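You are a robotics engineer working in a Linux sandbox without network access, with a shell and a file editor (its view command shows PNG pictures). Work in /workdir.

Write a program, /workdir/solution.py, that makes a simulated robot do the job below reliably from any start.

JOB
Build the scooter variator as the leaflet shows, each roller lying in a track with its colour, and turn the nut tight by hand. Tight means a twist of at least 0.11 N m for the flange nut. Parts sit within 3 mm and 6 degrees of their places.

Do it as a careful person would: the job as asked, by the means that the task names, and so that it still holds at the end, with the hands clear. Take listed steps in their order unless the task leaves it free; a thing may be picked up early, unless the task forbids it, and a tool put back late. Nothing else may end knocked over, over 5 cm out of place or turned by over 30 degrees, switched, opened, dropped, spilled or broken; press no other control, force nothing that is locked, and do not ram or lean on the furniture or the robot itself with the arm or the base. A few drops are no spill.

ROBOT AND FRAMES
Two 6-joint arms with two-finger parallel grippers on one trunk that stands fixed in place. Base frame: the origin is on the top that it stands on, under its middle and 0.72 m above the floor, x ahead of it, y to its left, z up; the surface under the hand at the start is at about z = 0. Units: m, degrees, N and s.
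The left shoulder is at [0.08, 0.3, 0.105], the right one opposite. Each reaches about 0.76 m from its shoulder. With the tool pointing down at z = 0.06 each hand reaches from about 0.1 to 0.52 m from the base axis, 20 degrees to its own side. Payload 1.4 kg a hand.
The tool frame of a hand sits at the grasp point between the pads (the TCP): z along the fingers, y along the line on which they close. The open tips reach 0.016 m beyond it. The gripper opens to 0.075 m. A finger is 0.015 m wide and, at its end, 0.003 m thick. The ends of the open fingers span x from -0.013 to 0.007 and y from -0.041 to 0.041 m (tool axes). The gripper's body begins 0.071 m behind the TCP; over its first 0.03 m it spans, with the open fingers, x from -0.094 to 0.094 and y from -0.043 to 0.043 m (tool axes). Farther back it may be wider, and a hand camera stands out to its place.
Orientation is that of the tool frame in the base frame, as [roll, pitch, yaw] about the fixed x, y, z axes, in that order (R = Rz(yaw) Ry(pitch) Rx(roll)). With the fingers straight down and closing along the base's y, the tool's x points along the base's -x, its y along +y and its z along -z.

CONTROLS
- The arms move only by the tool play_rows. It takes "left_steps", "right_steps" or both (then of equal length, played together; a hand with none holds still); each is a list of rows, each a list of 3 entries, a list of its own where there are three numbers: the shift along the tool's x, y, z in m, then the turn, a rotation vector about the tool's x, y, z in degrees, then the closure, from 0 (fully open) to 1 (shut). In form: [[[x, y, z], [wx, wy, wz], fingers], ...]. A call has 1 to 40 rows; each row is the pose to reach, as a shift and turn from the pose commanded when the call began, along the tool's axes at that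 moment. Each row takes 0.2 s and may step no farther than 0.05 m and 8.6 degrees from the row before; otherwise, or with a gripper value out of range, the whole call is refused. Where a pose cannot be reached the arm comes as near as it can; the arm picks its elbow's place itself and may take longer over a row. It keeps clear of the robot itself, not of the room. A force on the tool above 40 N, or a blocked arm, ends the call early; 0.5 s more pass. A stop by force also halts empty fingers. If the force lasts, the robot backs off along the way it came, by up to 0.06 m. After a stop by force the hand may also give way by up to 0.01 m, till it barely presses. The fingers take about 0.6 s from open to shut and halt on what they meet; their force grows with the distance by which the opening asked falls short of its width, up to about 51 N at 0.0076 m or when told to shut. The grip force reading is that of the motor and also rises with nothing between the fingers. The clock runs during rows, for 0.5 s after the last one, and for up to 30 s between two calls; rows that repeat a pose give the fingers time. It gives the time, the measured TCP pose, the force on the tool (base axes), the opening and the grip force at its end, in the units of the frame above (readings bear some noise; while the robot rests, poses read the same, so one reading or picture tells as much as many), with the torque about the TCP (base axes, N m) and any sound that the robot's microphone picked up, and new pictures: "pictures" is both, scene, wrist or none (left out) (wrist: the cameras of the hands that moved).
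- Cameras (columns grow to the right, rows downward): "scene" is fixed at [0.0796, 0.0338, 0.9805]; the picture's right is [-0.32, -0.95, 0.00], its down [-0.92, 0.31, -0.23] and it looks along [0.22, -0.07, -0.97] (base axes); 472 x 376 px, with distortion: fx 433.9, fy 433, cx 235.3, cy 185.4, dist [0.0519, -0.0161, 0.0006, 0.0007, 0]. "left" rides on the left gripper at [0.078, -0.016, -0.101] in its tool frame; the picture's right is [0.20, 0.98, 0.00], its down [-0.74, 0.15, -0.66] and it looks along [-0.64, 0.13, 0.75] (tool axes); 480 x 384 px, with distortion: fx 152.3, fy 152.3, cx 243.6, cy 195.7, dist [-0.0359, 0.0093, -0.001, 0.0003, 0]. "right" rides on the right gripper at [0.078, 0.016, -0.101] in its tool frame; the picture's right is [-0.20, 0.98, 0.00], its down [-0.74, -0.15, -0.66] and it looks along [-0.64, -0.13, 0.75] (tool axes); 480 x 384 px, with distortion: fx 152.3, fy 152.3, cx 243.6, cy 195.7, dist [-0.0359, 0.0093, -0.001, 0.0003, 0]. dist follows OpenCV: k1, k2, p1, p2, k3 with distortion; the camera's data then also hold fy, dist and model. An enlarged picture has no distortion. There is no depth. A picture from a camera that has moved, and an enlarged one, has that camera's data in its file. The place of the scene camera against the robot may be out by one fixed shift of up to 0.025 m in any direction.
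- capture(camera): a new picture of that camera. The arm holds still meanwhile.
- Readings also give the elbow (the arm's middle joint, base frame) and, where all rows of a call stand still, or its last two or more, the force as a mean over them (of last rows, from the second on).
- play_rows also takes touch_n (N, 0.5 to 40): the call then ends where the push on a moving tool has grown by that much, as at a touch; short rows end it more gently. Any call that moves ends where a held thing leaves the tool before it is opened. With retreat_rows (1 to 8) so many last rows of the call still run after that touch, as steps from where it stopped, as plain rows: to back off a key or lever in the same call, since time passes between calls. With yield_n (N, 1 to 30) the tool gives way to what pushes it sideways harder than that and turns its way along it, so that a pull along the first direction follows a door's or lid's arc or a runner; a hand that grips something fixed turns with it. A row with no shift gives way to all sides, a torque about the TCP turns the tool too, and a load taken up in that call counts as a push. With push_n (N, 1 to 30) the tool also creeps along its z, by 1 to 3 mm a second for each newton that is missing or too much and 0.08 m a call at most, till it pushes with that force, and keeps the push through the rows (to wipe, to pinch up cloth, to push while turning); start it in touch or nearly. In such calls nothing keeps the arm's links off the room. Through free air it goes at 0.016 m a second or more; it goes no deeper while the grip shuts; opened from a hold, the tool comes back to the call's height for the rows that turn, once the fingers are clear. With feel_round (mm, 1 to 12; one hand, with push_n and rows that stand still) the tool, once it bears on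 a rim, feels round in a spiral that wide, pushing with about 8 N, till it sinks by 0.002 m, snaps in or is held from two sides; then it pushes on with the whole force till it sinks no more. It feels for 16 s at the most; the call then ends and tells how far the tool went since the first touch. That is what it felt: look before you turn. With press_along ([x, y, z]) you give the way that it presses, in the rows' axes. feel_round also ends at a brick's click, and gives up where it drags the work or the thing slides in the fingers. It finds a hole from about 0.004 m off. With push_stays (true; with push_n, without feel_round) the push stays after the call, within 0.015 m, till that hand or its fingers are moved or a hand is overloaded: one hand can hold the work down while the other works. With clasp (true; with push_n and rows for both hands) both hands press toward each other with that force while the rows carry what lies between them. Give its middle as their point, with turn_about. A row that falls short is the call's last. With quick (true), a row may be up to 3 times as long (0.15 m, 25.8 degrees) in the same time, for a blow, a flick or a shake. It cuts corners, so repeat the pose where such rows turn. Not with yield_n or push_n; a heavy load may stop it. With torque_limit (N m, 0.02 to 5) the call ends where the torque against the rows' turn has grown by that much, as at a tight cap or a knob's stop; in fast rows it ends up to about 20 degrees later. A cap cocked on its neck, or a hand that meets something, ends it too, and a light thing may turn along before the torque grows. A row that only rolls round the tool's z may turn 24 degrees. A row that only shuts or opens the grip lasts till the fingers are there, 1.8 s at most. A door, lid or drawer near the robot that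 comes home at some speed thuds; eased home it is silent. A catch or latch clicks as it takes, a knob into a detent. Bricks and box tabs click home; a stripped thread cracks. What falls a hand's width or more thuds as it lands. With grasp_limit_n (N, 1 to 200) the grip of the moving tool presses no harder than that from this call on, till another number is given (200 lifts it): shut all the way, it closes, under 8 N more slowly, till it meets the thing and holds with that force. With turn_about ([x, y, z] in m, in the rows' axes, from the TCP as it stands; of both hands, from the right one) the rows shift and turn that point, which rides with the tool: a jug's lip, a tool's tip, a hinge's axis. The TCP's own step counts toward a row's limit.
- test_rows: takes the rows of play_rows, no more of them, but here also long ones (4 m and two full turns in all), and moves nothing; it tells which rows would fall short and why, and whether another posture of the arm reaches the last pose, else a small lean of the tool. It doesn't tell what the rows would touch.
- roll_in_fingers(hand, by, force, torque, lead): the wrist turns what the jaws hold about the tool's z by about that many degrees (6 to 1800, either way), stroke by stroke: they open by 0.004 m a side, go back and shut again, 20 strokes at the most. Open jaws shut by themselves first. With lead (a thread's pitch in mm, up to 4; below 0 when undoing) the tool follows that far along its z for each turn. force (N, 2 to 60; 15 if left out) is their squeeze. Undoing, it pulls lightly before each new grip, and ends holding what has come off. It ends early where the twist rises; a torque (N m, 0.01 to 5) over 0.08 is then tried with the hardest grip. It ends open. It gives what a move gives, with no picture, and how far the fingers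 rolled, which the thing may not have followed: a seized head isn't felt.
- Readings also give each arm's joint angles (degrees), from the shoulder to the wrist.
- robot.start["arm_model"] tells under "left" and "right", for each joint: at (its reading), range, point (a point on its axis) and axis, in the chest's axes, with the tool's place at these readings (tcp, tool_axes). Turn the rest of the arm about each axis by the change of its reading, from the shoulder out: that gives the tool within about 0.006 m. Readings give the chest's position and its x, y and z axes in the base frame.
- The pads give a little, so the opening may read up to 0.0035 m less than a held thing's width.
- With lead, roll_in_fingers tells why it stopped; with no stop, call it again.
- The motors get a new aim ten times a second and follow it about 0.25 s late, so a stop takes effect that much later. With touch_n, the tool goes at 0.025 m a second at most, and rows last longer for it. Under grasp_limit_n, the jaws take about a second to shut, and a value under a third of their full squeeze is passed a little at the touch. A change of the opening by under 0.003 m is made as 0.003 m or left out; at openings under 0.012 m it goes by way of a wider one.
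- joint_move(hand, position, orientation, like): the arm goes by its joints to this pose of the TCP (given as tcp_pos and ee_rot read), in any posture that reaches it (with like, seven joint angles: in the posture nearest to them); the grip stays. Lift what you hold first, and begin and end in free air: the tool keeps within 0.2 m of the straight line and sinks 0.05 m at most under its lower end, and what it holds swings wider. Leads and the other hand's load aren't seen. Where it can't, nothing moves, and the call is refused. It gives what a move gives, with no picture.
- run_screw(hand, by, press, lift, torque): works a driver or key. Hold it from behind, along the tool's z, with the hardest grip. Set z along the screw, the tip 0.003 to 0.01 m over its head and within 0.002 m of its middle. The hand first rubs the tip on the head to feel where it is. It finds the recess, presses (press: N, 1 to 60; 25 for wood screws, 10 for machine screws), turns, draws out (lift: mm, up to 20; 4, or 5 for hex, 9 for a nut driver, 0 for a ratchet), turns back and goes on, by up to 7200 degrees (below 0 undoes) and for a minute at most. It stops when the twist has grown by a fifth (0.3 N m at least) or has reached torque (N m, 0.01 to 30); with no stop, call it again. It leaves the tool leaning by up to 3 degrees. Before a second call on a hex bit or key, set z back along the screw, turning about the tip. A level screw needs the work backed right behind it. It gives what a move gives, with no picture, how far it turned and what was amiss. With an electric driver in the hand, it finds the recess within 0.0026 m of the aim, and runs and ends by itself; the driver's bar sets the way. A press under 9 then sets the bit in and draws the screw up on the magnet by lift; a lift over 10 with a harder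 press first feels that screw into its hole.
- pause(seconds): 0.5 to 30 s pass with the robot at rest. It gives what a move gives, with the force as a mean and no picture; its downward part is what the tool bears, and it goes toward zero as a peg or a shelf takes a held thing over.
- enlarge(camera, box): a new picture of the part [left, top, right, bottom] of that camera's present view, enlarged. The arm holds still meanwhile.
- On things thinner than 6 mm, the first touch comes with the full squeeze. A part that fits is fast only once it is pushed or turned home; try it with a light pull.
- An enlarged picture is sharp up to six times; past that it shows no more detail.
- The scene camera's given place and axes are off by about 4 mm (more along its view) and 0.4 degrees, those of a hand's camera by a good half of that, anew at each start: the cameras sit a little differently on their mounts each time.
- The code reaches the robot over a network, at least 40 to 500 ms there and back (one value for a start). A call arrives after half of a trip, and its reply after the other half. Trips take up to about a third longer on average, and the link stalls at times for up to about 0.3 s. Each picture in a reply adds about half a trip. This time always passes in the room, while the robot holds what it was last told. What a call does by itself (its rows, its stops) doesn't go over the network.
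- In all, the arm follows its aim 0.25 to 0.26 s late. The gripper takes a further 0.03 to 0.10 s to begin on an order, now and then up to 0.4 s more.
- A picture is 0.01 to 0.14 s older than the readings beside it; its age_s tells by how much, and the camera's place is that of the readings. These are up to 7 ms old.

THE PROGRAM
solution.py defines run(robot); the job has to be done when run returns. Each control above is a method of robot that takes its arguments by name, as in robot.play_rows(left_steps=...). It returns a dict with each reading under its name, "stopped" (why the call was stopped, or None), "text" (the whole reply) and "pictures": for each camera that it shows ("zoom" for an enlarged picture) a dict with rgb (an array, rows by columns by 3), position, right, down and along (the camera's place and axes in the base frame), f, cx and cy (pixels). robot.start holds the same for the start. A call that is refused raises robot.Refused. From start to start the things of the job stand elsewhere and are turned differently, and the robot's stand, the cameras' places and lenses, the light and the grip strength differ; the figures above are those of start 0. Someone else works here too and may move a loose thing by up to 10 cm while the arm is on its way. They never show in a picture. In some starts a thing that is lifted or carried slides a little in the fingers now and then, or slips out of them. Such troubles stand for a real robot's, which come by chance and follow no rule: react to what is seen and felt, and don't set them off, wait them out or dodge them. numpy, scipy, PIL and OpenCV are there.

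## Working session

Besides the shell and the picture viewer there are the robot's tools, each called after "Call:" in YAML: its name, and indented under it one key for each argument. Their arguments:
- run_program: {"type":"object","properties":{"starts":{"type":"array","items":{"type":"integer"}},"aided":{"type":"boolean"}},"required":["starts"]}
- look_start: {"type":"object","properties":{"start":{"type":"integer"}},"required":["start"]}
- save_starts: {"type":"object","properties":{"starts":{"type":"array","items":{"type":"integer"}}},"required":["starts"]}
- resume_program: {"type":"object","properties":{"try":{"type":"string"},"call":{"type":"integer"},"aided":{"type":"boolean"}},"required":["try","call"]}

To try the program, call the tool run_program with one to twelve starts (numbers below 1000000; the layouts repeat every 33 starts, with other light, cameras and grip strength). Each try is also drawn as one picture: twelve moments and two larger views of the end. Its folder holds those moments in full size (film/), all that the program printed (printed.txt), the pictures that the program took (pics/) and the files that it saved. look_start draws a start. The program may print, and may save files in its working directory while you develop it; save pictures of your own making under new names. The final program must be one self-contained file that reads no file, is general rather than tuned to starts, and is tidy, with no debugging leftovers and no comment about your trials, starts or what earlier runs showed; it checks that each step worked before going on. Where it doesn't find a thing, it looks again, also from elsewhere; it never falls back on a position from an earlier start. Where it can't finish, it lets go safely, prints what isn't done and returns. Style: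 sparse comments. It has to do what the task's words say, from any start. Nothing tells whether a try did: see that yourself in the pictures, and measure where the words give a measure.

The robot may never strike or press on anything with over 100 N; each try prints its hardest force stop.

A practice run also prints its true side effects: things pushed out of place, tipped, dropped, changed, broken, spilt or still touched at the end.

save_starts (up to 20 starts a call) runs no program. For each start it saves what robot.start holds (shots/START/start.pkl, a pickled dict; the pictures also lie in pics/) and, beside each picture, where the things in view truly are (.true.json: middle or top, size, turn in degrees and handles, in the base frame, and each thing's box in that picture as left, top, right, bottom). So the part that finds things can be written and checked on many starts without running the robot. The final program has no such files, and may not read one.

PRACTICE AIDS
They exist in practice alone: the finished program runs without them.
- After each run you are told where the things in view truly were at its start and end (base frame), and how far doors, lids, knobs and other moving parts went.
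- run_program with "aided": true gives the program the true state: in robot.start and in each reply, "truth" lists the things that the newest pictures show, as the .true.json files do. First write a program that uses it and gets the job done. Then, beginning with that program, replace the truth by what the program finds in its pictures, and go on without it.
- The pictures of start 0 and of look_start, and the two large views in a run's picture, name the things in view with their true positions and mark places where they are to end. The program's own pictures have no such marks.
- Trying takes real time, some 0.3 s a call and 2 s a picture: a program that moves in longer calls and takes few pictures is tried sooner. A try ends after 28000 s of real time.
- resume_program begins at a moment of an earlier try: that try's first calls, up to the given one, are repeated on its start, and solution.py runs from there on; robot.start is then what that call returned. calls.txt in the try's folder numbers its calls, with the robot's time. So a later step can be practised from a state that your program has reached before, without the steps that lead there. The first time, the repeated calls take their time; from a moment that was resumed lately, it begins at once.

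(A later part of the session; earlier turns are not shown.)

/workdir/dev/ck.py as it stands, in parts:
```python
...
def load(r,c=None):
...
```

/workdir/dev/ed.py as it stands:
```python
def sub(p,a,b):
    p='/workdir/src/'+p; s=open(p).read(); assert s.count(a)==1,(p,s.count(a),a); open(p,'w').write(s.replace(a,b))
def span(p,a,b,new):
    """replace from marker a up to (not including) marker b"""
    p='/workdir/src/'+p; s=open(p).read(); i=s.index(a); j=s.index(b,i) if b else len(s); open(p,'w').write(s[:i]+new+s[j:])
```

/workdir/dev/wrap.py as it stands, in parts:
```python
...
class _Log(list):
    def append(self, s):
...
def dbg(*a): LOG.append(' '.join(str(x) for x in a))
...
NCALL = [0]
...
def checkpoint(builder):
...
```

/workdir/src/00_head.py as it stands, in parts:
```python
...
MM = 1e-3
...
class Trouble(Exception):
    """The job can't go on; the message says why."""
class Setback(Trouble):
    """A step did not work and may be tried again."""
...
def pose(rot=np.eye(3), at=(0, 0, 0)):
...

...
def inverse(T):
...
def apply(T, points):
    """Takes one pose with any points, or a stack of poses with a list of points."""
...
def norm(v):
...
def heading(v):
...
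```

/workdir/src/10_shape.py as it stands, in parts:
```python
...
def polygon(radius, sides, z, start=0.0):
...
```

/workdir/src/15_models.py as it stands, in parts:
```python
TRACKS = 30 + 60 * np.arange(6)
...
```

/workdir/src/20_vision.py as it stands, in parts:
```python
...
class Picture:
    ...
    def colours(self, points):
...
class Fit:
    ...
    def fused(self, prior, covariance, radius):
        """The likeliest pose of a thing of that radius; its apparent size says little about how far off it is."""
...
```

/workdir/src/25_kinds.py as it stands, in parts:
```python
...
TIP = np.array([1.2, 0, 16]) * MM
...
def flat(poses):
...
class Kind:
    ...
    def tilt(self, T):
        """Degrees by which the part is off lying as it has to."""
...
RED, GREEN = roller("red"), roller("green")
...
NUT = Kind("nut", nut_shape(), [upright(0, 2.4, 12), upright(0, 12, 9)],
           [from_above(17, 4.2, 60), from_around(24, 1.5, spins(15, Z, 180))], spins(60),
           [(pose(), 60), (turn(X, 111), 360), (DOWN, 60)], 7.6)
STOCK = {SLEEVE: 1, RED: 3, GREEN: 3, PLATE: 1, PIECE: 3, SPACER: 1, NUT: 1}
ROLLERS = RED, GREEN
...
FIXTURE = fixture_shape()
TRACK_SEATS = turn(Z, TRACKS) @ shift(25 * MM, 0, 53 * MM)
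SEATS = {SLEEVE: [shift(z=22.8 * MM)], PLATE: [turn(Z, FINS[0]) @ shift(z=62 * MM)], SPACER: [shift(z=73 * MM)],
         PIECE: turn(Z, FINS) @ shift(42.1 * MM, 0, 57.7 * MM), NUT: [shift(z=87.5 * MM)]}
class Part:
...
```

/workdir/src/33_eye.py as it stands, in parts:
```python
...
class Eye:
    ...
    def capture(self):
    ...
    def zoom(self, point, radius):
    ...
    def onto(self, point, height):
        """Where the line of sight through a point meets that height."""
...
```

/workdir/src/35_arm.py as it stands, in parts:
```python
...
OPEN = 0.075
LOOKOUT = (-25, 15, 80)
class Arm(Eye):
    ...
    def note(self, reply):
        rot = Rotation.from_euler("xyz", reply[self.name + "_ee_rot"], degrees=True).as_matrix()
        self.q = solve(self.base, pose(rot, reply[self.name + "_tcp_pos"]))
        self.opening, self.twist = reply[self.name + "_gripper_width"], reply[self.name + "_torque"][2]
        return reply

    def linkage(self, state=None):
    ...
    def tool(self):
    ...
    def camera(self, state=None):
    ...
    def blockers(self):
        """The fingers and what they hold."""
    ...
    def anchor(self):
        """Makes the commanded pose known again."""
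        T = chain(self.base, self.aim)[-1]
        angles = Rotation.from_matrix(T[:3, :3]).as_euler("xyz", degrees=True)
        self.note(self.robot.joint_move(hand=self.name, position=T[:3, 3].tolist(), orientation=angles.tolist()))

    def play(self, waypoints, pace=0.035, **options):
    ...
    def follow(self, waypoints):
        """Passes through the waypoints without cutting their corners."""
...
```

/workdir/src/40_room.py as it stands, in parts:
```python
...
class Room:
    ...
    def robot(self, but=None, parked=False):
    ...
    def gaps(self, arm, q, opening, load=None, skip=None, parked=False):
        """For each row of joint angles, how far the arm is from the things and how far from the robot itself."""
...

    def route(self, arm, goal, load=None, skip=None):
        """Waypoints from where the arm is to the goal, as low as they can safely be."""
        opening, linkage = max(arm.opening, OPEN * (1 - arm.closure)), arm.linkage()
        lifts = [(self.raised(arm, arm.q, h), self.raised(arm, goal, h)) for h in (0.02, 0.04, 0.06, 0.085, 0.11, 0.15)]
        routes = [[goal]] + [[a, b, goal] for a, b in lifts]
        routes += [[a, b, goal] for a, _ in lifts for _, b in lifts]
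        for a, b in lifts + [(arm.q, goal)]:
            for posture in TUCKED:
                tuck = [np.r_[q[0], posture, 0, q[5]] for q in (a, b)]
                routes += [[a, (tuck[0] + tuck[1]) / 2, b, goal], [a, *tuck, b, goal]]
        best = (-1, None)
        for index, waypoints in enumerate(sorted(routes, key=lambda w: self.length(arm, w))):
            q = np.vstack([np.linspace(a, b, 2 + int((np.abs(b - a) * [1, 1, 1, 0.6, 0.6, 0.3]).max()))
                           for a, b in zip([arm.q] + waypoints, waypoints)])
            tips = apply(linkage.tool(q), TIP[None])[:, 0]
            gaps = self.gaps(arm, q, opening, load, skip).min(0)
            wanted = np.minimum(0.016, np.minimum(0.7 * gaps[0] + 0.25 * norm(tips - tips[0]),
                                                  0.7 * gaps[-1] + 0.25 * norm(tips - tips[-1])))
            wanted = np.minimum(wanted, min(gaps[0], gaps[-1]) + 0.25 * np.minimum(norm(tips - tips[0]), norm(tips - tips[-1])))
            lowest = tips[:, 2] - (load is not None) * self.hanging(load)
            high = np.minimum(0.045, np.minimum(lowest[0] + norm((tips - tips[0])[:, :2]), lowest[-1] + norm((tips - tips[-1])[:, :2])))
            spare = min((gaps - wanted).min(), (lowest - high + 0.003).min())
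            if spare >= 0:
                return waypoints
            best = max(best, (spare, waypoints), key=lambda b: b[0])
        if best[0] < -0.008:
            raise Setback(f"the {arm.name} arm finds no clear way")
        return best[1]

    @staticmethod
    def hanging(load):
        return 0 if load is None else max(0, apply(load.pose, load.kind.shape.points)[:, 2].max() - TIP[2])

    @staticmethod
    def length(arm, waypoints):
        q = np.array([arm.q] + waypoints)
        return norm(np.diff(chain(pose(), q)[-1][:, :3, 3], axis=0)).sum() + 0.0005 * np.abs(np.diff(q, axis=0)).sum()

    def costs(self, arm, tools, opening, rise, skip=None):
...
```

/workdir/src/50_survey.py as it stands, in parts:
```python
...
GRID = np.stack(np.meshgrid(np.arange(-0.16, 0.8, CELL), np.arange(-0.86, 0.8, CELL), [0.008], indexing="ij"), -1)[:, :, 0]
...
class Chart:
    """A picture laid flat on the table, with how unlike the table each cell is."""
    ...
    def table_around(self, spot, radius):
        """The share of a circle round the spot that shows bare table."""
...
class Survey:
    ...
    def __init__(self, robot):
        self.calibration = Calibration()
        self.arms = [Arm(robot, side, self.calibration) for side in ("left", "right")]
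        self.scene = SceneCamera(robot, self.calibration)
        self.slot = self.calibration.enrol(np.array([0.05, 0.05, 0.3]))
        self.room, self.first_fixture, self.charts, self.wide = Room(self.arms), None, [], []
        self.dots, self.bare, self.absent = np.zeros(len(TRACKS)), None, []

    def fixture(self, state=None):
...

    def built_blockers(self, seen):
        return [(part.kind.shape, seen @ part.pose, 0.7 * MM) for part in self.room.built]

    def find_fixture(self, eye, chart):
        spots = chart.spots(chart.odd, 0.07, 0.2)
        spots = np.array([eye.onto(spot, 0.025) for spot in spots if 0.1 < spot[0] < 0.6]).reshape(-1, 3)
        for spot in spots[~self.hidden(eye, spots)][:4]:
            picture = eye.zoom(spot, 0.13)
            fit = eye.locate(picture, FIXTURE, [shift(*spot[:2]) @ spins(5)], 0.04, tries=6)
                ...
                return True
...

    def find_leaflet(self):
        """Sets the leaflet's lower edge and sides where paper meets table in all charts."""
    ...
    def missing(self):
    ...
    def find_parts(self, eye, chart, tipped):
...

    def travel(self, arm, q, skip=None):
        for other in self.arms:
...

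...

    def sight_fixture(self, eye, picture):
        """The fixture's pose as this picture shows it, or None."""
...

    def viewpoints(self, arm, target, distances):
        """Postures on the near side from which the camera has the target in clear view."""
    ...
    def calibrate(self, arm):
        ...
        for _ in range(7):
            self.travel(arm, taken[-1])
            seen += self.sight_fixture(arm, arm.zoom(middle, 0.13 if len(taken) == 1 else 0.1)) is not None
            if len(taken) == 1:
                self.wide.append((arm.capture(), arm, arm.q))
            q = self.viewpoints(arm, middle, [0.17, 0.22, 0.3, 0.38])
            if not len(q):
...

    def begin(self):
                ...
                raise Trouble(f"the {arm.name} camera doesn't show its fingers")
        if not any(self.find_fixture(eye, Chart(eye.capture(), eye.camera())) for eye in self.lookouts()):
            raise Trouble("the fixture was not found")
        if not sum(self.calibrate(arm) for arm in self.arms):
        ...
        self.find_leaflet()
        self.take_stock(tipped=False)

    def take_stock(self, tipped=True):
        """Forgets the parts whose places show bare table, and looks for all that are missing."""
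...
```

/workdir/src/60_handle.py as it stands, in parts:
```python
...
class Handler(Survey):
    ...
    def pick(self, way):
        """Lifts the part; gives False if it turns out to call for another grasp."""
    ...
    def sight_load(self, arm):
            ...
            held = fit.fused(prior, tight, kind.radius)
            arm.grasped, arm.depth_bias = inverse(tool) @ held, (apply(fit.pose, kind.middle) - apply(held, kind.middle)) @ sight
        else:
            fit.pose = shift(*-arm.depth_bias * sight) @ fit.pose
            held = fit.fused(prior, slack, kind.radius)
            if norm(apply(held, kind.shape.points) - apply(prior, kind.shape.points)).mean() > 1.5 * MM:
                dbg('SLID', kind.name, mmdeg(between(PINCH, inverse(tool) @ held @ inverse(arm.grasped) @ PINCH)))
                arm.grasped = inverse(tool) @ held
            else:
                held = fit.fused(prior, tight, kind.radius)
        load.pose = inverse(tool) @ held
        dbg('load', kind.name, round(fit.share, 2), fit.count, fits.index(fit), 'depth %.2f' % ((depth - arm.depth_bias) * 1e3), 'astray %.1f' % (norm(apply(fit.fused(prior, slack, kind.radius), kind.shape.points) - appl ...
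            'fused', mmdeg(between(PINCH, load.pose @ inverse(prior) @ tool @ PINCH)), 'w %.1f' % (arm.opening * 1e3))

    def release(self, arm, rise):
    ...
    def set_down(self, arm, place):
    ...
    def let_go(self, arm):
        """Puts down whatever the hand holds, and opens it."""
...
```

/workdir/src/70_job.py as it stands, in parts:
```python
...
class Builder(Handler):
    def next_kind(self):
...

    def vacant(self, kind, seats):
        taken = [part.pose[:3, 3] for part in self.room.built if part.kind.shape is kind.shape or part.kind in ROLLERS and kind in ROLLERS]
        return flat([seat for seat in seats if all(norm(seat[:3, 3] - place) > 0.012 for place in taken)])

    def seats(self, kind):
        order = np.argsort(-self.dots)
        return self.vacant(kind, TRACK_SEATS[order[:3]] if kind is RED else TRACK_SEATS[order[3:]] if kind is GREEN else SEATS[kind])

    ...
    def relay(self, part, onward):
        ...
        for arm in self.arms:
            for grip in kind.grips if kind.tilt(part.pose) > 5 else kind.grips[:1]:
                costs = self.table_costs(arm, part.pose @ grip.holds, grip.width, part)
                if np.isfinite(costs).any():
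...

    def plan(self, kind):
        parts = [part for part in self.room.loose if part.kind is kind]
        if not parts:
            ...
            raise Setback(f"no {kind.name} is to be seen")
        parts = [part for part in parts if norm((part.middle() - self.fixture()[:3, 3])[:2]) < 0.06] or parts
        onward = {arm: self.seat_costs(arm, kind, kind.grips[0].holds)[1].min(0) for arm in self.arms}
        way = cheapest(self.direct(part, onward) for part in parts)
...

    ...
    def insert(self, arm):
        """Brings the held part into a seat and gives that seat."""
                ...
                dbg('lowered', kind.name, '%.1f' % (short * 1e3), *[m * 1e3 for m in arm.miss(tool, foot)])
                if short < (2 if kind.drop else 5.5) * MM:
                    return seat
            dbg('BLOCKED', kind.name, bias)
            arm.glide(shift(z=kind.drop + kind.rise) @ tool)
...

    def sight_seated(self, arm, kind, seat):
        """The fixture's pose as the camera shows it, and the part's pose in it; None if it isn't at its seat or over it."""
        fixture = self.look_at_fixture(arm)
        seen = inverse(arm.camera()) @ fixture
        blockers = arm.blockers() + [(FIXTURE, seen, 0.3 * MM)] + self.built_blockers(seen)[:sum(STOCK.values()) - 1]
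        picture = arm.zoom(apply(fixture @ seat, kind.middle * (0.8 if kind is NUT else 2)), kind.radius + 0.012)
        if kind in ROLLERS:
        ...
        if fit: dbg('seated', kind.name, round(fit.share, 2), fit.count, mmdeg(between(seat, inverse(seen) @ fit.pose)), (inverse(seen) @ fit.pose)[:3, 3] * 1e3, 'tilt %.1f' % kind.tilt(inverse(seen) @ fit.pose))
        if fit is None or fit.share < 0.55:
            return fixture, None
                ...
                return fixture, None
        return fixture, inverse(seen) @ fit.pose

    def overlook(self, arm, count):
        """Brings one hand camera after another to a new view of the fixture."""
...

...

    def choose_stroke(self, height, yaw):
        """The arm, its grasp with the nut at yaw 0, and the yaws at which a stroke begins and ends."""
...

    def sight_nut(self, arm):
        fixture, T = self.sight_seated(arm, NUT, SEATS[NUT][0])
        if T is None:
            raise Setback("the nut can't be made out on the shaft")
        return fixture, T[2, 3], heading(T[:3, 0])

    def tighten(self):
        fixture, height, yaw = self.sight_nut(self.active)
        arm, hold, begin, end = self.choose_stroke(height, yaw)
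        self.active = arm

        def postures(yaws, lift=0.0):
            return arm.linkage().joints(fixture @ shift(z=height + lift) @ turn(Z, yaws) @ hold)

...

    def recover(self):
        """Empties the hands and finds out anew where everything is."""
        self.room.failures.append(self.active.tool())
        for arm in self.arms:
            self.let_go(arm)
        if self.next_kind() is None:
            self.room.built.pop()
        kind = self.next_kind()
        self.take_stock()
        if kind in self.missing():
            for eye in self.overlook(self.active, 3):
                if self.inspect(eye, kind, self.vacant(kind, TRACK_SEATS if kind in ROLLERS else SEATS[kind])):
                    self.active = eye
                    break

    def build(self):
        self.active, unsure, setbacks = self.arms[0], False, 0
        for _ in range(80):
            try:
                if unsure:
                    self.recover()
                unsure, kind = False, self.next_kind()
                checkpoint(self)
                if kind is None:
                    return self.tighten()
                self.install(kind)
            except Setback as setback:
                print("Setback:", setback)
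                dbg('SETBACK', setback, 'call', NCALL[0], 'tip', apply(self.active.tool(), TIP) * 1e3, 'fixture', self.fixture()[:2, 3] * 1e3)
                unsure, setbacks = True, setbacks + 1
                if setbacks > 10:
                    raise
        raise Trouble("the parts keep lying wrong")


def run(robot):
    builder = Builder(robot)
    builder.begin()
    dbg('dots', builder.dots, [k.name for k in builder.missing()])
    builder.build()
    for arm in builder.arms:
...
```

View /workdir/view/z.png

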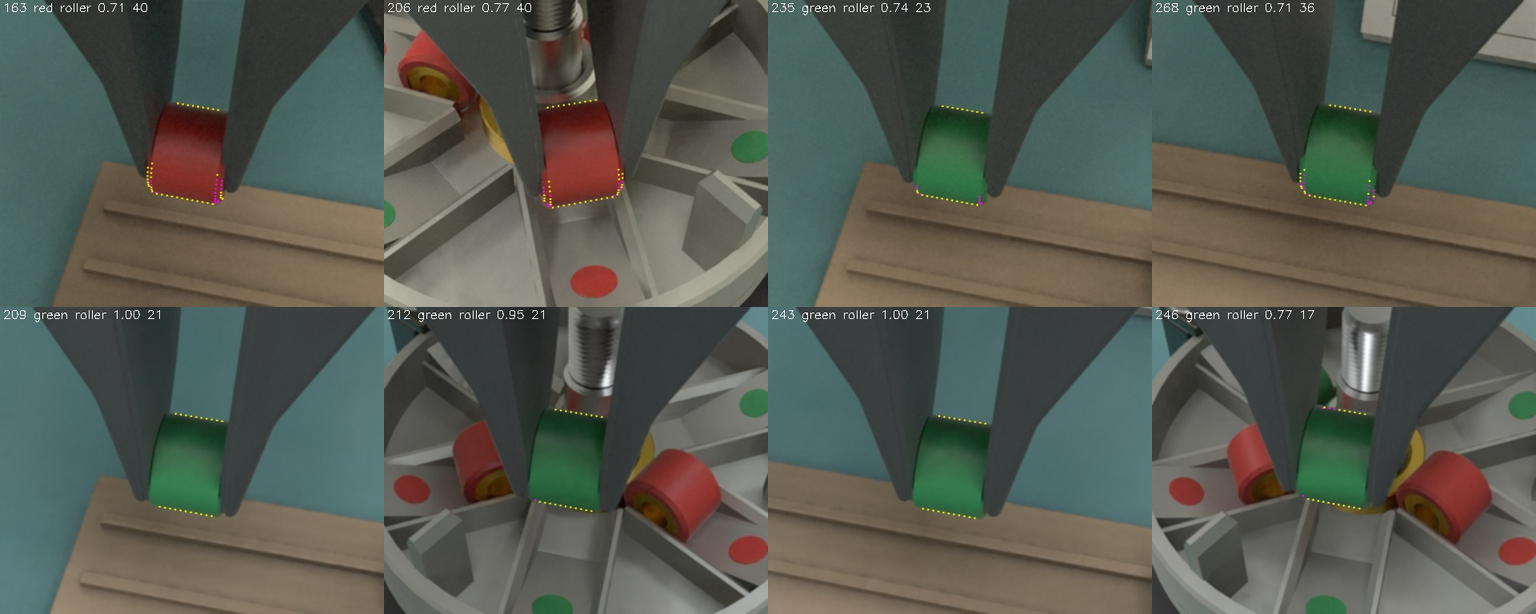

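```bash
cd /workdir; export OMP_NUM_THREADS=1; cat > exp/ed1.py <<'E'
exec(open('/workdir/dev/ed.py').read())
f='60_handle.py'
sub(f,'''            arm.grasped, arm.depth_bias = inverse(tool) @ held, (apply(fit.pose, kind.middle) - apply(held, kind.middle)) @ sight
''','''            arm.grasped = inverse(tool) @ held
            arm.depth_bias = np.clip((apply(fit.pose, kind.middle) - apply(held, kind.middle)) @ sight, -2.5 * MM, 2.5 * MM)
''')
sub(f,'''            if norm(apply(held, kind.shape.points) - apply(prior, kind.shape.points)).mean() > 1.5 * MM:
''','''            if norm(np.cross(apply(held - prior, kind.shape.points), sight)).mean() > 1 * MM:
''')
sub(f,"""'astray %.1f' % (norm(apply(fit.fused(prior, slack, kind.radius), kind.shape.points) - apply(prior, kind.shape.points)).mean() * 1e3)""",
"""'astray %.2f' % (norm(np.cross(apply(fit.fused(prior, slack, kind.radius) - prior, kind.shape.points), sight)).mean() * 1e3)""")

f='35_arm.py'
sub(f,'''        self.opening, self.twist = reply[self.name + "_gripper_width"], reply[self.name + "_torque"][2]
''','''        self.opening, self.twist = reply[self.name + "_gripper_width"], reply[self.name + "_torque"][2]
        self.posture = list(reply[self.name + "_joint angles"])
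''')
sub(f,'''        self.note(self.robot.joint_move(hand=self.name, position=T[:3, 3].tolist(), orientation=angles.tolist()))
''','''        with suppress(self.robot.Refused):
            self.note(self.robot.joint_move(hand=self.name, position=T[:3, 3].tolist(), orientation=angles.tolist(), like=self.posture))
''')

f='50_survey.py'
sub(f,'''        self.dots, self.bare, self.absent = np.zeros(len(TRACKS)), None, []
''','''        self.dots, self.bare, self.absent = np.zeros(len(TRACKS)), np.zeros(GRID.shape[:2], bool), []
        self.active, self.goal = self.arms[0], pose()
''')
span(f,'    def travel(','    def sight_fixture(','''    def travel(self, arm, q):
        for other in self.arms:
            if other is not arm:
                self.park(other)
        self.active, self.goal = arm, arm.linkage().tool(q)
        arm.follow(self.room.route(arm, q))

    def reached(self, arm, q):
        """Travels if it can, and tells whether it did."""
        with suppress(Setback):
            self.travel(arm, q)
            return True
        return False

    def park(self, arm):
        if np.abs(arm.aim - arm.rest).max() > 1:
            arm.follow(self.room.route(arm, arm.rest))
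            arm.anchor()

    def overview(self):
        for arm in self.arms:
            self.park(arm)
        return self.scene

    def lookouts(self):
        """Brings the hand cameras to one place after another from which they overlook the table."""
        for swings in (-45, 0, -85, 55), (-20, -65, 25):
            for arm in self.arms[::-1]:
                for swing in swings:
                    if self.reached(arm, np.r_[swing * arm.outward, LOOKOUT, 0, 0]):
                        yield arm

''')
sub(f,'''            self.travel(arm, taken[-1])
            seen += self.sight_fixture(arm, arm.zoom(middle, 0.13 if len(taken) == 1 else 0.1)) is not None
            if len(taken) == 1:
                self.wide.append((arm.capture(), arm, arm.q))
''','''            if self.reached(arm, taken[-1]):
                seen += self.sight_fixture(arm, arm.zoom(middle, 0.13 if len(taken) == 1 else 0.1)) is not None
                if len(taken) == 1:
                    self.wide.append((arm.capture(), arm, arm.q))
''')
sub(f,'''        if not any(self.find_fixture(eye, Chart(eye.capture(), eye.camera())) for eye in self.lookouts()):
''','''        if not (self.find_fixture(self.overview()) or any(self.find_fixture(eye) for eye in self.lookouts())):
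''')
sub(f,'''    def find_fixture(self, eye, chart):
''','''    def find_fixture(self, eye):
        chart = Chart(eye.capture(), eye.camera())
''')
span(f,'        self.take_stock(tipped=False)',None,'''        self.look_round(self.overview(), tipped=False)
        self.look_further(tipped=False)

    def look_round(self, eye, tipped=True):
        """Forgets the parts whose places show bare table, and looks for all that are missing."""
        chart = Chart(eye.capture(), eye.camera())
        self.bare = np.where(chart.valid, chart.odd < 0.3, self.bare) if eye is self.scene else self.bare | chart.valid & (chart.odd < 0.3)
        if self.room.leaflet is None:
            self.charts.append((chart, eye.camera()[:3, 3]))
            self.find_leaflet()
        if eye is self.scene:
            self.room.loose = [part for part in self.room.loose if chart.table_around(eye.onto(part.middle(), 0.008), 0.008) < 0.9]
        self.find_parts(eye, chart, tipped)

    def look_further(self, tipped=True):
        eyes = self.lookouts()
        while self.missing() and (eye := next(eyes, None)):
            self.look_round(eye, tipped)
''')
f='40_room.py'
sub(f,'''    def route(self, arm, goal, load=None, skip=None):
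''','''    def route(self, arm, goal):
''')
sub(f,'''        opening, linkage = max(arm.opening, OPEN * (1 - arm.closure)), arm.linkage()
''','''        opening, linkage = max(arm.opening, OPEN * (1 - arm.closure)), arm.linkage()
        hanging = max(0, apply(arm.load.pose, arm.load.kind.shape.points)[:, 2].max() - TIP[2]) if arm.load else 0
''')
sub(f,'self.gaps(arm, q, opening, load, skip).min(0)','self.gaps(arm, q, opening, arm.load).min(0)')
sub(f,'lowest = tips[:, 2] - (load is not None) * self.hanging(load)','lowest = tips[:, 2] - hanging')
span(f,'''    @staticmethod
    def hanging''','''    @staticmethod
    def length''','')
sub(f,'for index, waypoints in enumerate(sorted(routes, key=lambda w: self.length(arm, w))):','for waypoints in sorted(routes, key=lambda w: self.length(arm, w)):')

f='70_job.py'
sub(f,'''            for grip in kind.grips if kind.tilt(part.pose) > 5 else kind.grips[:1]:
''','''            for grip in kind.grips:
''')
span(f,'    def vacant(','    def seats(','''    def vacant(self, kind, seats):
        alike = ROLLERS if kind in ROLLERS else [kind]
        taken = [part.pose[:3, 3] for part in self.room.built if part.kind in alike]
        return flat([seat for seat in seats if all(norm(seat[:3, 3] - place) > 0.012 for place in taken)])

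''')
sub(f,'''                if short < (2 if kind.drop else 5.5) * MM:
                    return seat
''','''                if short < (2 if kind.drop else 5.5) * MM:
                    return min(self.seats(kind), key=lambda plain: norm((plain - seat)[:3, 3]))
''')
sub(f,'''        blockers = arm.blockers() + [(FIXTURE, seen, 0.3 * MM)] + self.built_blockers(seen)[:sum(STOCK.values()) - 1]
''','''        blockers = arm.blockers() + [(FIXTURE, seen, 0.3 * MM)] + self.built_blockers(seen, but=NUT)
''')
sub('50_survey.py','''    def built_blockers(self, seen):
        return [(part.kind.shape, seen @ part.pose, 0.7 * MM) for part in self.room.built]
''','''    def built_blockers(self, seen, but=None):
        return [(part.kind.shape, seen @ part.pose, 0.7 * MM) for part in self.room.built if part.kind is not but]
''')
span(f,'    def overlook(','    def choose_stroke(','''    def overlook(self, count):
        """Gives the active hand's camera, then brings one after another to a new view of the fixture."""
        middle = apply(self.fixture(), 0.055 * Z)
        taken = [self.active.camera()[:3, 3]]
        if norm((apply(self.active.tool(), TIP) - middle)[:2]) < 0.06:
            yield self.active
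        for _ in range(count):
            views = [(eye, q) for eye in self.arms for q in self.viewpoints(eye, middle, [0.2, 0.24])]
            if not views:
                return
            places = np.array([(eye.linkage().tool(q) @ eye.mount)[:3, 3] for eye, q in views])
            best = (norm(places[:, None] - taken).min(1).clip(0, 0.15) - 0.7 * norm((places - middle)[:, :2])).argmax()
            taken.append(places[best])
            if self.reached(*views[best]):
                yield self.active

    def read_dots(self):
        eyes = self.overlook(6)
        while not (self.dots > 1).sum() == (self.dots < -1).sum() == 3:
            eye = next(eyes, None)
            if eye is None:
                raise Trouble("the colours of the tracks can't be told")
            self.sight_fixture(eye, eye.zoom(apply(self.fixture(), 0.055 * Z), 0.08))

    def inspect(self, kind, seats):
        """Notes a part that shows at one of these seats: as built if some view has it home, else as loose."""
        astray = []
        for eye in self.overlook(3):
            for seat in seats:
                with suppress(Setback):
                    fixture, T = self.sight_seated(eye, kind, seat)
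                    off = T[:3, 3] - seat[:3, 3]
                    own = norm(self.seats(kind)[:, :3, 3] - seat[:3, 3]).min() < 1 * MM
                    if own and off[2] < (4 if kind is NUT else 2.2) * MM and norm(off[:2]) < 4 * MM and kind.tilt(T) < 6:
                        self.room.built.append(Part(kind, seat))
                        return True
                    dbg('NOT HOME')
                    astray.append(Part(kind, fixture @ T))
        self.room.loose += astray[:1]
        return bool(astray)

    def install(self, kind):
        """Takes a part one step on: to its seat, or to where it can be taken better."""
        way = self.plan(kind)
        if not self.pick(way):
            return
        checkpoint(self)
        if way.stop is not None:
            return self.set_down(way.arm, way.stop)
        seat = self.insert(way.arm)
        self.release(way.arm, min(kind.rise, 0.03))
        if not self.inspect(kind, [seat]):
            raise Setback(f"the {kind.name} doesn't show in its seat")

''')
sub(f,'''        """The fixture's pose as the camera shows it, and the part's pose in it; None if it isn't at its seat or over it."""''',
'''        """The fixture's pose as the camera shows it, and the pose in it of the part at its seat or over it."""''')
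span(f,"        if fit is None or fit.share < 0.55:",'''        return fixture, inverse(seen) @ fit.pose''','''        shows = fit is not None and fit.share > 0.55
        if shows and kind in ROLLERS:
            shows = (redness if kind is RED else greenness)(picture.colours(apply(fit.pose, polygon(0.005, 12, 0)))).mean() > 0.25
        if not shows:
            raise Setback(f"the {kind.name} doesn't show in its seat")
''')
span(f,'    def sight_nut(','        def postures','''    def sight_nut(self, arm):
        fixture, T = self.sight_seated(arm, NUT, SEATS[NUT][0])
        return fixture, T[2, 3], heading(T[:3, 0])

    def tighten(self):
        fixture, height, yaw = self.sight_nut(self.active)
        arm, hold, begin, end = self.choose_stroke(height, yaw)

''')
span(f,'    def recover(',None,'''    def recover(self):
        """Empties the hands and finds out anew where everything is."""
        self.room.failures.append(self.goal)
        for arm in self.arms:
            self.let_go(arm)
        if self.next_kind() is None:
            self.room.built.pop()
        kind = self.next_kind()
        self.room.loose = [part for part in self.room.loose if not self.in_fixture(part)]
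        self.look_round(self.overview())
        if kind in self.missing():
            self.inspect(kind, self.vacant(kind, TRACK_SEATS if kind in ROLLERS else SEATS[kind]))
        if self.next_kind() in self.missing():
            self.look_further()

    def build(self):
        unsure, setbacks = False, 0
        for _ in range(120):
            try:
                if unsure:
                    self.recover()
                unsure, kind = False, self.next_kind()
                checkpoint(self)
                if kind is None:
                    return self.tighten()
                self.install(kind)
            except Setback as setback:
                print("Setback:", setback)
                dbg('SETBACK', setback, 'call', NCALL[0], 'tip', apply(self.active.tool(), TIP) * 1e3, 'fixture', self.fixture()[:2, 3] * 1e3)
                unsure, setbacks = True, setbacks + 1
                if setbacks > 15:
                    raise
        raise Trouble("the parts keep lying wrong")

    def undone(self):
        built = [part.kind for part in self.room.built]
        return [f"fit {count - built.count(kind)} x {kind.name}" for kind, count in STOCK.items() if built.count(kind) < count]


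def run(robot):
    builder = Builder(robot)
    try:
        builder.begin()
        dbg('dots', builder.dots, [k.name for k in builder.missing()])
        builder.read_dots()
        builder.build()
        print("The variator is built and its nut is tight.")
    except (Trouble, robot.Refused) as trouble:
        print(f"Stopped: {trouble}. Not done:", ", ".join(builder.undone() + ["tighten the nut"]))
    for step in builder.let_go, builder.park:
        for arm in builder.arms:
            with suppress(Trouble, robot.Refused):
                step(arm)
    dbg('DONE')
''')
sub(f,'''        parts = [part for part in parts if norm((part.middle() - self.fixture()[:3, 3])[:2]) < 0.06] or parts
''','''        parts = list(filter(self.in_fixture, parts)) or parts
''')
sub(f,'''    def plan(self, kind):
''','''    def in_fixture(self, part):
        return norm((part.middle() - self.fixture()[:3, 3])[:2]) < 0.06

    def plan(self, kind):
''')
E
python exp/ed1.py && ./mk.sh; python -c "
import sys; print(sys.version)"; grep -n "take_stock\|self.active" src/*.py | cut -c1-140
```

```text
3.13.15 (main, Aug  5 2026, 12:25:43) [GCC 15.3.0]
src/50_survey.py:70:        self.active, self.goal = self.arms[0], pose()
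src/50_survey.py:185:        self.active, self.goal = arm, arm.linkage().tool(q)
src/70_job.py:153:        taken = [self.active.camera()[:3, 3]]
src/70_job.py:154:        if norm((apply(self.active.tool(), TIP) - middle)[:2]) < 0.06:
src/70_job.py:155:            yield self.active
src/70_job.py:164:                yield self.active
src/70_job.py:225:        fixture, height, yaw = self.sight_nut(self.active)
src/70_job.py:286:                dbg('SETBACK', setback, 'call', NCALL[0], 'tip', apply(self.active.tool(), TIP) * 1e3, 'fixture', self.fix
```

Call:
run_program:
  starts: [10,15,16,27,22,19,23,28]

```text
start 10: the program ran to its end; ended at 1065 s after 931 calls; force stops 0; side effects: none; picture: runs/028_start10/film.png
truly, at the start (base frame, m): long steel sleeve middle [0.279, -0.457, 0.019], turned -56.0 degrees; red roller middle [0.1, 0.029, 0.019], turned -140.0 degrees; red roller middle [0.135, -0.014, 0.019], turned -140.0 degrees; red roller middle [0.17, -0.056, 0.019], turned -140.0 degrees; green roller middle [0.358, 0.12, 0.019], turned -178.0 degrees; green roller middle [0.36, 0.065, 0.019], turned -178.0 degrees; green roller middle [0.361, 0.01, 0.019], turned -178.0 degrees; notched ramp plate middle [0.443, -0.139, 0.006], turned -2.0 degrees; white slide piece middle [0.168, -0.24, 0.009], turned 87.0 degrees; white slide piece middle [0.28, -0.543, 0.009], turned -123.0 degrees; white slide piece middle [0.356, -0.524, 0.009], turned -160.0 degrees; short black spacer middle [0.333, -0.397, 0.004], turned -116.0 degrees; leaflet middle [0.618, -0.179, 0.133], turned -90.0 degrees; grooved roller strip middle [0.359, 0.065, 0.006], turned -88.0 degrees; belt spray can middle [0.675, 0.3, 0.095], turned -65.0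 degrees; grooved roller strip middle [0.135, -0.014, 0.006], turned -50.0 degrees
truly, at the end (base frame, m): long steel sleeve middle [0.295, -0.2, 0.043], turned -146.0 degrees; red roller middle [0.316, -0.188, 0.053], turned 29.0 degrees; red roller middle [0.295, -0.224, 0.053], turned -88.0 degrees; red roller middle [0.274, -0.188, 0.053], turned 150.0 degrees; green roller middle [0.316, -0.213, 0.053], turned 149.0 degrees; green roller middle [0.295, -0.175, 0.053], turned 89.0 degrees; green roller middle [0.274, -0.212, 0.053], turned -150.0 degrees; notched ramp plate middle [0.295, -0.2, 0.068], turned 149.0 degrees; white slide piece middle [0.316, -0.164, 0.067], turned 59.0 degrees; white slide piece middle [0.316, -0.236, 0.067], turned -61.0 degrees; white slide piece middle [0.253, -0.2, 0.067], turned 180.0 degrees; short black spacer middle [0.295, -0.2, 0.078], turned -72.0 degrees; flange nut middle [0.295, -0.2, 0.088], turned -88.0 degrees
Setback: the fingers missed the nut
Setback: the fingers missed the nut
The variator is built and its nut is tight.

start 15: the program ran to its end; ended at 856 s after 760 calls; force stops 0; side effects: none; picture: runs/028_start15/film.png
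truly, at the start (base frame, m): long steel sleeve middle [0.356, -0.087, 0.019], turned -125.0 degrees; red roller middle [0.13, 0.196, 0.019], turned 155.0 degrees; red roller middle [0.107, 0.146, 0.019], turned 155.0 degrees; red roller middle [0.084, 0.096, 0.019], turned 155.0 degrees; green roller middle [0.401, 0.226, 0.019], turned 160.0 degrees; green roller middle [0.382, 0.174, 0.019], turned 160.0 degrees; green roller middle [0.363, 0.122, 0.019], turned 160.0 degrees; notched ramp plate middle [0.328, -0.263, 0.006], turned -94.0 degrees; white slide piece middle [0.214, 0.116, 0.009], turned -156.0 degrees; white slide piece middle [0.306, -0.13, 0.009], turned 72.0 degrees; white slide piece middle [0.362, -0.04, 0.009], turned 15.0 degrees; short black spacer middle [0.177, -0.162, 0.004], turned -146.0 degrees; flange nut middle [0.114, -0.233, 0.006], turned -127.0 degrees; grooved roller strip middle [0.382, 0.174, 0.006], turned -110.0 degrees; leaflet middle [0.554, -0.097, 0.133], turned -91.0 degrees; belt spray can middle [0.625, 0.5, 0.095], turned -65.0 degrees
truly, at the end (base frame, m): long steel sleeve middle [0.245, 0.0, 0.043], turned -124.0 degrees; red roller middle [0.245, -0.024, 0.053], turned 91.0 degrees; red roller middle [0.224, 0.012, 0.053], turned 150.0 degrees; red roller middle [0.266, 0.012, 0.053], turned 29.0 degrees; green roller middle [0.245, 0.024, 0.053], turned 90.0 degrees; green roller middle [0.224, -0.013, 0.053], turned -150.0 degrees; green roller middle [0.266, -0.012, 0.053], turned -32.0 degrees; notched ramp plate middle [0.245, 0.0, 0.068], turned 150.0 degrees; white slide piece middle [0.266, 0.036, 0.067], turned 59.0 degrees; white slide piece middle [0.266, -0.036, 0.067], turned -61.0 degrees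; white slide piece middle [0.204, 0.0, 0.067], turned -180.0 degrees; short black spacer middle [0.245, 0.0, 0.078], turned -26.0 degrees; flange nut middle [0.114, -0.233, 0.006], turned -127.0 degrees; grooved roller strip middle [0.106, 0.146, 0.006], turned -115.0 degrees; grooved roller strip middle [0.382, 0.174, 0.006], turned -110.0 degrees
Setback: the right arm can't get there
Setback: the right arm can't get there
Setback: the right arm can't get there
Setback: the right arm can't get there
Setback: the right arm can't get there
Setback: the right arm can't get there
Setback: the right arm can't get there
Setback: the right arm can't get there
Setback: the right arm can't get there
Setback: the right arm can't get there
Setback: the right arm can't get there
Setback: the right arm can't get there
Setback: the right arm can't get there
Setback: the right arm can't get there
Setback: the right arm can't get there
Setback: the right arm can't get there
Stopped: the right arm can't get there. Not done: fit 1 x nut, tighten the nut

start 16: the program ran to its end; ended at 1053 s after 881 calls; force stops 0; side effects: none; picture: runs/028_start16/film.png
truly, at the start (base frame, m): long steel sleeve middle [0.258, -0.108, 0.019], turned -101.0 degrees; red roller middle [0.232, 0.354, 0.019], turned 155.0 degrees; red roller middle [0.209, 0.304, 0.019], turned 155.0 degrees; red roller middle [0.186, 0.254, 0.019], turned 155.0 degrees; green roller middle [0.383, 0.378, 0.019], turned 152.0 degrees; green roller middle [0.357, 0.329, 0.019], turned 152.0 degrees; green roller middle [0.331, 0.281, 0.019], turned 152.0 degrees; notched ramp plate middle [0.349, -0.289, 0.006], turned 157.0 degrees; white slide piece middle [0.183, -0.028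, 0.009], turned -82.0 degrees; white slide piece middle [0.426, 0.127, 0.009], turned 105.0 degrees; white slide piece middle [0.304, -0.034, 0.009], turned -53.0 degrees; short black spacer middle [0.169, -0.243, 0.004], turned 23.0 degrees; flange nut middle [0.136, 0.049, 0.006], turned -64.0 degrees; grooved roller strip middle [0.357, 0.329, 0.006], turned -118.0 degrees; grooved roller strip middle [0.209, 0.304, 0.006], turned -115.0 degrees; leaflet middle [0.587, -0.004, 0.133], turned -92.0 degrees
truly, at the end (base frame, m): long steel sleeve middle [0.295, 0.1, 0.043], turned -70.0 degrees; red roller middle [0.274, 0.112, 0.053], turned 151.0 degrees; red roller middle [0.316, 0.112, 0.053], turned 29.0 degrees; red roller middle [0.295, 0.075, 0.053], turned -89.0 degrees; green roller middle [0.316, 0.088, 0.053], turned -27.0 degrees; green roller middle [0.295, 0.124, 0.053], turned 89.0 degrees; green roller middle [0.275, 0.088, 0.053], turned -152.0 degrees; notched ramp plate middle [0.295, 0.1, 0.068], turned 29.0 degrees; white slide piece middle [0.316, 0.136, 0.067], turned 60.0 degrees; white slide piece middle [0.253, 0.1, 0.067], turned 180.0 degrees; white slide piece middle [0.316, 0.064, 0.067], turned -60.0 degrees; short black spacer middle [0.295, 0.1, 0.078], turned -129.0 degrees; flange nut middle [0.295, 0.1, 0.088], turned -31.0 degrees; grooved roller strip middle [0.209, 0.304, 0.006], turned -115.0 degrees; grooved roller strip middle [0.357, 0.329, 0.006], turned -118.0 degrees
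The variator is built and its nut is tight.

start 27: the program ran to its end; ended at 1067 s after 841 calls; force stops 0; side effects: none; picture: runs/028_start27/film.png
truly, at the start (base frame, m): long steel sleeve middle [0.457, 0.13, 0.019], turned -136.0 degrees; red roller middle [0.163, 0.302, 0.019], turned 168.0 degrees; red roller middle [0.152, 0.249, 0.019], turned 168.0 degrees; green roller middle [0.394, 0.348, 0.019], turned 179.0 degrees; green roller middle [0.393, 0.293, 0.019], turned 179.0 degrees; green roller middle [0.391, 0.238, 0.019], turned 179.0 degrees; notched ramp plate middle [0.454, -0.168, 0.006], turned -180.0 degrees; white slide piece middle [0.114, -0.109, 0.009], turned 103.0 degrees; white slide piece middle [0.471, -0.019, 0.009], turned -141.0 degrees; white slide piece middle [0.136, -0.249, 0.009], turned -94.0 degrees; short black spacer middle [0.344, -0.065, 0.004], turned 146.0 degrees; flange nut middle [0.22, -0.181, 0.006], turned 155.0 degrees; grooved roller strip middle [0.393, 0.293, 0.006], turned -91.0 degrees; grooved roller strip middle [0.163, 0.302, 0.006], turned -102.0 degrees; leaflet middle [0.624, 0.1, 0.133], turned -90.0 degrees; belt spray can middle [0.675, 0.6, 0.095], turned -65.0 degrees
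truly, at the end (base frame, m): long steel sleeve middle [0.295, 0.1, 0.043], turned -152.0 degrees; red roller middle [0.317, 0.112, 0.053], turned -150.0 degrees; green roller middle [0.316, 0.088, 0.053], turned -30.0 degrees; green roller middle [0.273, 0.088, 0.053], turned 29.0 degrees; green roller middle [0.295, 0.125, 0.053], turned 90.0 degrees; notched ramp plate middle [0.295, 0.1, 0.068], turned -90.0 degrees; white slide piece middle [0.316, 0.136, 0.067], turned 60.0 degrees; white slide piece middle [0.253, 0.1, 0.067], turned 180.0 degrees; white slide piece middle [0.316, 0.062, 0.067], turned -61.0 degrees; short black spacer middle [0.295, 0.1, 0.078], turned 159.0 degrees; flange nut middle [0.295, 0.1, 0.088], turned 148.0 degrees; grooved roller strip middle [0.163, 0.302, 0.006], turned -102.0 degrees; grooved roller strip middle [0.393, 0.293, 0.006], turned -91.0 degrees
The variator is built and its nut is tight.

start 22: the program ran to its end; ended at 505 s after 381 calls; force stops 0; side effects: none; picture: runs/028_start22/film.png
truly, at the start (base frame, m): long steel sleeve middle [-0.002, -0.154, 0.019], turned -170.0 degrees; red roller middle [0.226, 0.248, 0.019], turned -174.0 degrees; red roller middle [0.231, 0.194, 0.019], turned -174.0 degrees; red roller middle [0.237, 0.139, 0.019], turned -174.0 degrees; green roller middle [0.336, 0.265, 0.019], turned 166.0 degrees; green roller middle [0.322, 0.212, 0.019], turned 166.0 degrees; green roller middle [0.308, 0.159, 0.019], turned 166.0 degrees; notched ramp plate middle [0.289, -0.313, 0.006], turned 153.0 degrees; white slide piece middle [0.357, -0.033, 0.009], turned -71.0 degrees; white slide piece middle [0.334, 0.025, 0.009], turned -102.0 degrees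; white slide piece middle [0.14, -0.355, 0.009], turned 78.0 degrees; short black spacer middle [0.067, -0.101, 0.004], turned 2.0 degrees; flange nut middle [0.263, -0.121, 0.006], turned -158.0 degrees; grooved roller strip middle [0.322, 0.212, 0.006], turned -104.0 degrees; grooved roller strip middle [0.231, 0.194, 0.006], turned -84.0 degrees; belt spray can middle [0.575, 0.5, 0.095], turned -65.0 degrees
truly, at the end (base frame, m): long steel sleeve middle [0.195, 0.0, 0.043], turned 176.0 degrees; red roller middle [0.226, 0.248, 0.019], turned -174.0 degrees; red roller middle [0.216, 0.013, 0.053], turned -150.0 degrees; red roller middle [0.174, 0.012, 0.053], turned 150.0 degrees; green roller middle [0.336, 0.265, 0.019], turned 166.0 degrees; green roller middle [0.322, 0.212, 0.019], turned 166.0 degrees; green roller middle [0.308, 0.159, 0.019], turned 166.0 degrees; notched ramp plate middle [0.289, -0.313, 0.006], turned 153.0 degrees; white slide piece middle [0.357, -0.033, 0.009], turned -71.0 degrees; white slide piece middle [0.334, 0.025, 0.009], turned -102.0 degrees; white slide piece middle [0.14, -0.355, 0.009], turned 78.0 degrees; short black spacer middle [0.067, -0.101, 0.004], turned 2.0 degrees; grooved roller strip middle [0.231, 0.194, 0.006], turned -84.0 degrees; grooved roller strip middle [0.322, 0.212, 0.006], turned -104.0 degrees; belt spray can middle [0.575, 0.5, 0.095], turned -65.0 degrees
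Setback: the red roller is not where it was
Setback: the red roller is not where it was
Setback: the red roller is out of reach
Setback: the red roller is out of reach
Setback: the red roller is out of reach
Setback: the red roller is out of reach
Setback: the red roller is out of reach
Setback: the red roller is out of reach
Setback: the red roller is out of reach
Setback: the red roller is out of reach
Setback: the red roller is out of reach
Setback: the red roller is out of reach
Setback: the red roller is out of reach
Setback: the red roller is out of reach
Setback: the red roller is out of reach
Setback: the red roller is out of reach
Stopped: the red roller is out of reach. Not done: fit 1 x red roller, fit 3 x green roller, fit 1 x ramp plate, fit 3 x slide piece, fit 1 x spacer, fit 1 x nut, tighten the nut

start 19: the program ran to its end; ended at 1529 s after 1081 calls; force stops 0; side effects: none; picture: runs/028_start19/film.png
truly, at the start (base frame, m): long steel sleeve middle [0.266, -0.075, 0.019], turned -136.0 degrees; red roller middle [0.225, 0.292, 0.019], turned 167.0 degrees; red roller middle [0.213, 0.238, 0.019], turned 167.0 degrees; green roller middle [0.336, 0.408, 0.019], turned -178.0 degrees; green roller middle [0.339, 0.353, 0.019], turned -178.0 degrees; green roller middle [0.341, 0.298, 0.019], turned -178.0 degrees; notched ramp plate middle [0.383, -0.181, 0.006], turned -160.0 degrees; white slide piece middle [0.408, 0.002, 0.009], turned 168.0 degrees; white slide piece middle [0.522, -0.102, 0.009], turned 36.0 degrees; white slide piece middle [0.574, -0.096, 0.009], turned -46.0 degrees; short black spacer middle [0.329, -0.324, 0.004], turned -175.0 degrees; flange nut middle [0.253, -0.016, 0.006],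 turned -121.0 degrees; grooved roller strip middle [0.338, 0.353, 0.006], turned -88.0 degrees; grooved roller strip middle [0.225, 0.292, 0.006], turned -103.0 degrees; leaflet middle [0.581, 0.174, 0.133], turned -104.0 degrees; belt spray can middle [0.675, 0.6, 0.095], turned -65.0 degrees
truly, at the end (base frame, m): long steel sleeve middle [0.295, 0.1, 0.043], turned 29.0 degrees; red roller middle [0.274, 0.112, 0.053], turned 150.0 degrees; red roller middle [0.295, 0.075, 0.053], turned -90.0 degrees; red roller middle [0.316, 0.112, 0.053], turned 29.0 degrees; green roller middle [0.295, 0.125, 0.053], turned 90.0 degrees; green roller middle [0.274, 0.088, 0.053], turned -151.0 degrees; green roller middle [0.316, 0.088, 0.053], turned -30.0 degrees; notched ramp plate middle [0.295, 0.1, 0.068], turned -91.0 degrees; white slide piece middle [0.253, 0.1, 0.067], turned 180.0 degrees; white slide piece middle [0.317, 0.138, 0.067], turned 60.0 degrees; white slide piece middle [0.316, 0.064, 0.067], turned -61.0 degrees; short black spacer middle [0.295, 0.1, 0.078], turned 108.0 degrees; flange nut middle [0.295, 0.1, 0.088], turned 89.0 degrees; grooved roller strip middle [0.225, 0.292, 0.006], turned -103.0 degrees; grooved roller strip middle [0.338, 0.353, 0.006], turned -88.0 degrees
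Setback: the red roller is not where it was
Setback: the slide piece can't reach its seat as it is held
Setback: the slide piece is not where it was
The variator is built and its nut is tight.

start 23: the program ran to its end; ended at 1585 s after 1044 calls; force stops 0; side effects: none; picture: runs/028_start23/film.png
truly, at the start (base frame, m): long steel sleeve middle [0.464, -0.108, 0.019], turned -36.0 degrees; red roller middle [0.184, 0.148, 0.019], turned 161.0 degrees; red roller middle [0.166, 0.096, 0.019], turned 161.0 degrees; red roller middle [0.148, 0.044, 0.019], turned 161.0 degrees; green roller middle [0.399, 0.155, 0.019], turned -148.0 degrees; green roller middle [0.428, 0.109, 0.019], turned -148.0 degrees; green roller middle [0.457, 0.062, 0.019], turned -148.0 degrees; notched ramp plate middle [0.383, -0.268, 0.006], turned -140.0 degrees; white slide piece middle [0.167, -0.19, 0.009], turned -12.0 degrees; white slide piece middle [0.118, -0.219, 0.009], turned 23.0 degrees; white slide piece middle [0.195, -0.256, 0.009], turned -25.0 degrees; short black spacer middle [0.252, -0.284, 0.004], turned 26.0 degrees; flange nut middle [0.191, -0.351, 0.006], turned 19.0 degrees; grooved roller strip middle [0.428, 0.109, 0.006], turned -58.0 degrees; leaflet middle [0.609, -0.135, 0.133], turned -90.0 degrees; belt spray can middle [0.675, 0.4, 0.095], turned -65.0 degrees
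truly, at the end (base frame, m): notched ramp plate middle [0.295, -0.1, 0.068], turned -90.0 degrees; white slide piece middle [0.316, -0.136, 0.067], turned -61.0 degrees; white slide piece middle [0.253, -0.1, 0.067], turned -179.0 degrees; white slide piece middle [0.316, -0.064, 0.067], turned 60.0 degrees; short black spacer middle [0.295, -0.1, 0.078], turned 173.0 degrees; flange nut middle [0.295, -0.1, 0.088], turned 28.0 degrees; grooved roller strip middle [0.166, 0.096, 0.006], turned -109.0 degrees
Setback: the right arm was stopped in row 2 (right hand): the held thing left the tool; the commanded pose is now the measured one
Setback: no nut is to be seen
The variator is built and its nut is tight.

start 28: the program ran to its end; ended at 695 s after 626 calls; force stops 0; side effects: none; picture: runs/028_start28/film.png
truly, at the start (base frame, m): long steel sleeve middle [0.481, -0.023, 0.019], turned -19.0 degrees; red roller middle [0.23, 0.185, 0.019], turned 151.0 degrees; red roller middle [0.204, 0.137, 0.019], turned 151.0 degrees; red roller middle [0.177, 0.089, 0.019], turned 151.0 degrees; green roller middle [0.351, 0.208, 0.019], turned -156.0 degrees; green roller middle [0.373, 0.158, 0.019], turned -156.0 degrees; green roller middle [0.395, 0.108, 0.019], turned -156.0 degrees; notched ramp plate middle [0.404, -0.385, 0.006], turned -152.0 degrees; white slide piece middle [0.446, -0.184, 0.009], turned -154.0 degrees; white slide piece middle [0.43, -0.281, 0.009], turned -125.0 degrees; short black spacer middle [0.154, -0.261, 0.004], turned -9.0 degrees; flange nut middle [0.13, -0.207, 0.006], turned -156.0 degrees; grooved roller strip middle [0.373, 0.158, 0.006], turned -66.0 degrees; grooved roller strip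 middle [0.204, 0.137, 0.006], turned -119.0 degrees; belt spray can middle [0.675, 0.4, 0.095], turned -65.0 degrees; leaflet middle [0.622, -0.077, 0.133], turned -93.0 degrees
truly, at the end (base frame, m): red roller middle [0.316, -0.088, 0.053], turned 31.0 degrees; red roller middle [0.295, -0.124, 0.053], turned -90.0 degrees; red roller middle [0.274, -0.088, 0.053], turned 150.0 degrees; green roller middle [0.295, -0.075, 0.053], turned -90.0 degrees; green roller middle [0.274, -0.112, 0.053], turned -152.0 degrees; green roller middle [0.315, -0.112, 0.053], turned -30.0 degrees; notched ramp plate middle [0.295, -0.1, 0.068], turned -91.0 degrees; white slide piece middle [0.152, -0.336, 0.009], turned -149.0 degrees; white slide piece middle [0.253, -0.1, 0.067], turned 180.0 degrees; white slide piece middle [0.316, -0.136, 0.067], turned -60.0 degrees; short black spacer middle [0.154, -0.261, 0.004], turned -9.0 degrees; flange nut middle [0.13, -0.207, 0.006], turned -156.0 degrees; grooved roller strip middle [0.204, 0.137, 0.006], turned -119.0 degrees; grooved roller strip middle [0.373, 0.158, 0.006], turned -66.0 degrees
Setback: the slide piece is out of reach
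Setback: the slide piece is out of reach
Setback: the slide piece is out of reach
Setback: the slide piece is out of reach
Setback: the slide piece is out of reach
Setback: the slide piece is out of reach
Setback: the slide piece is out of reach
Setback: the slide piece is out of reach
Setback: the slide piece is out of reach
Setback: the slide piece is out of reach
Setback: the slide piece is out of reach
Setback: the slide piece is out of reach
Setback: the slide piece is out of reach
Setback: the slide piece is out of reach
Setback: the slide piece is out of reach
Setback: the slide piece is out of reach
Stopped: the slide piece is out of reach. Not done: fit 1 x slide piece, fit 1 x spacer, fit 1 x nut, tighten the nut
```

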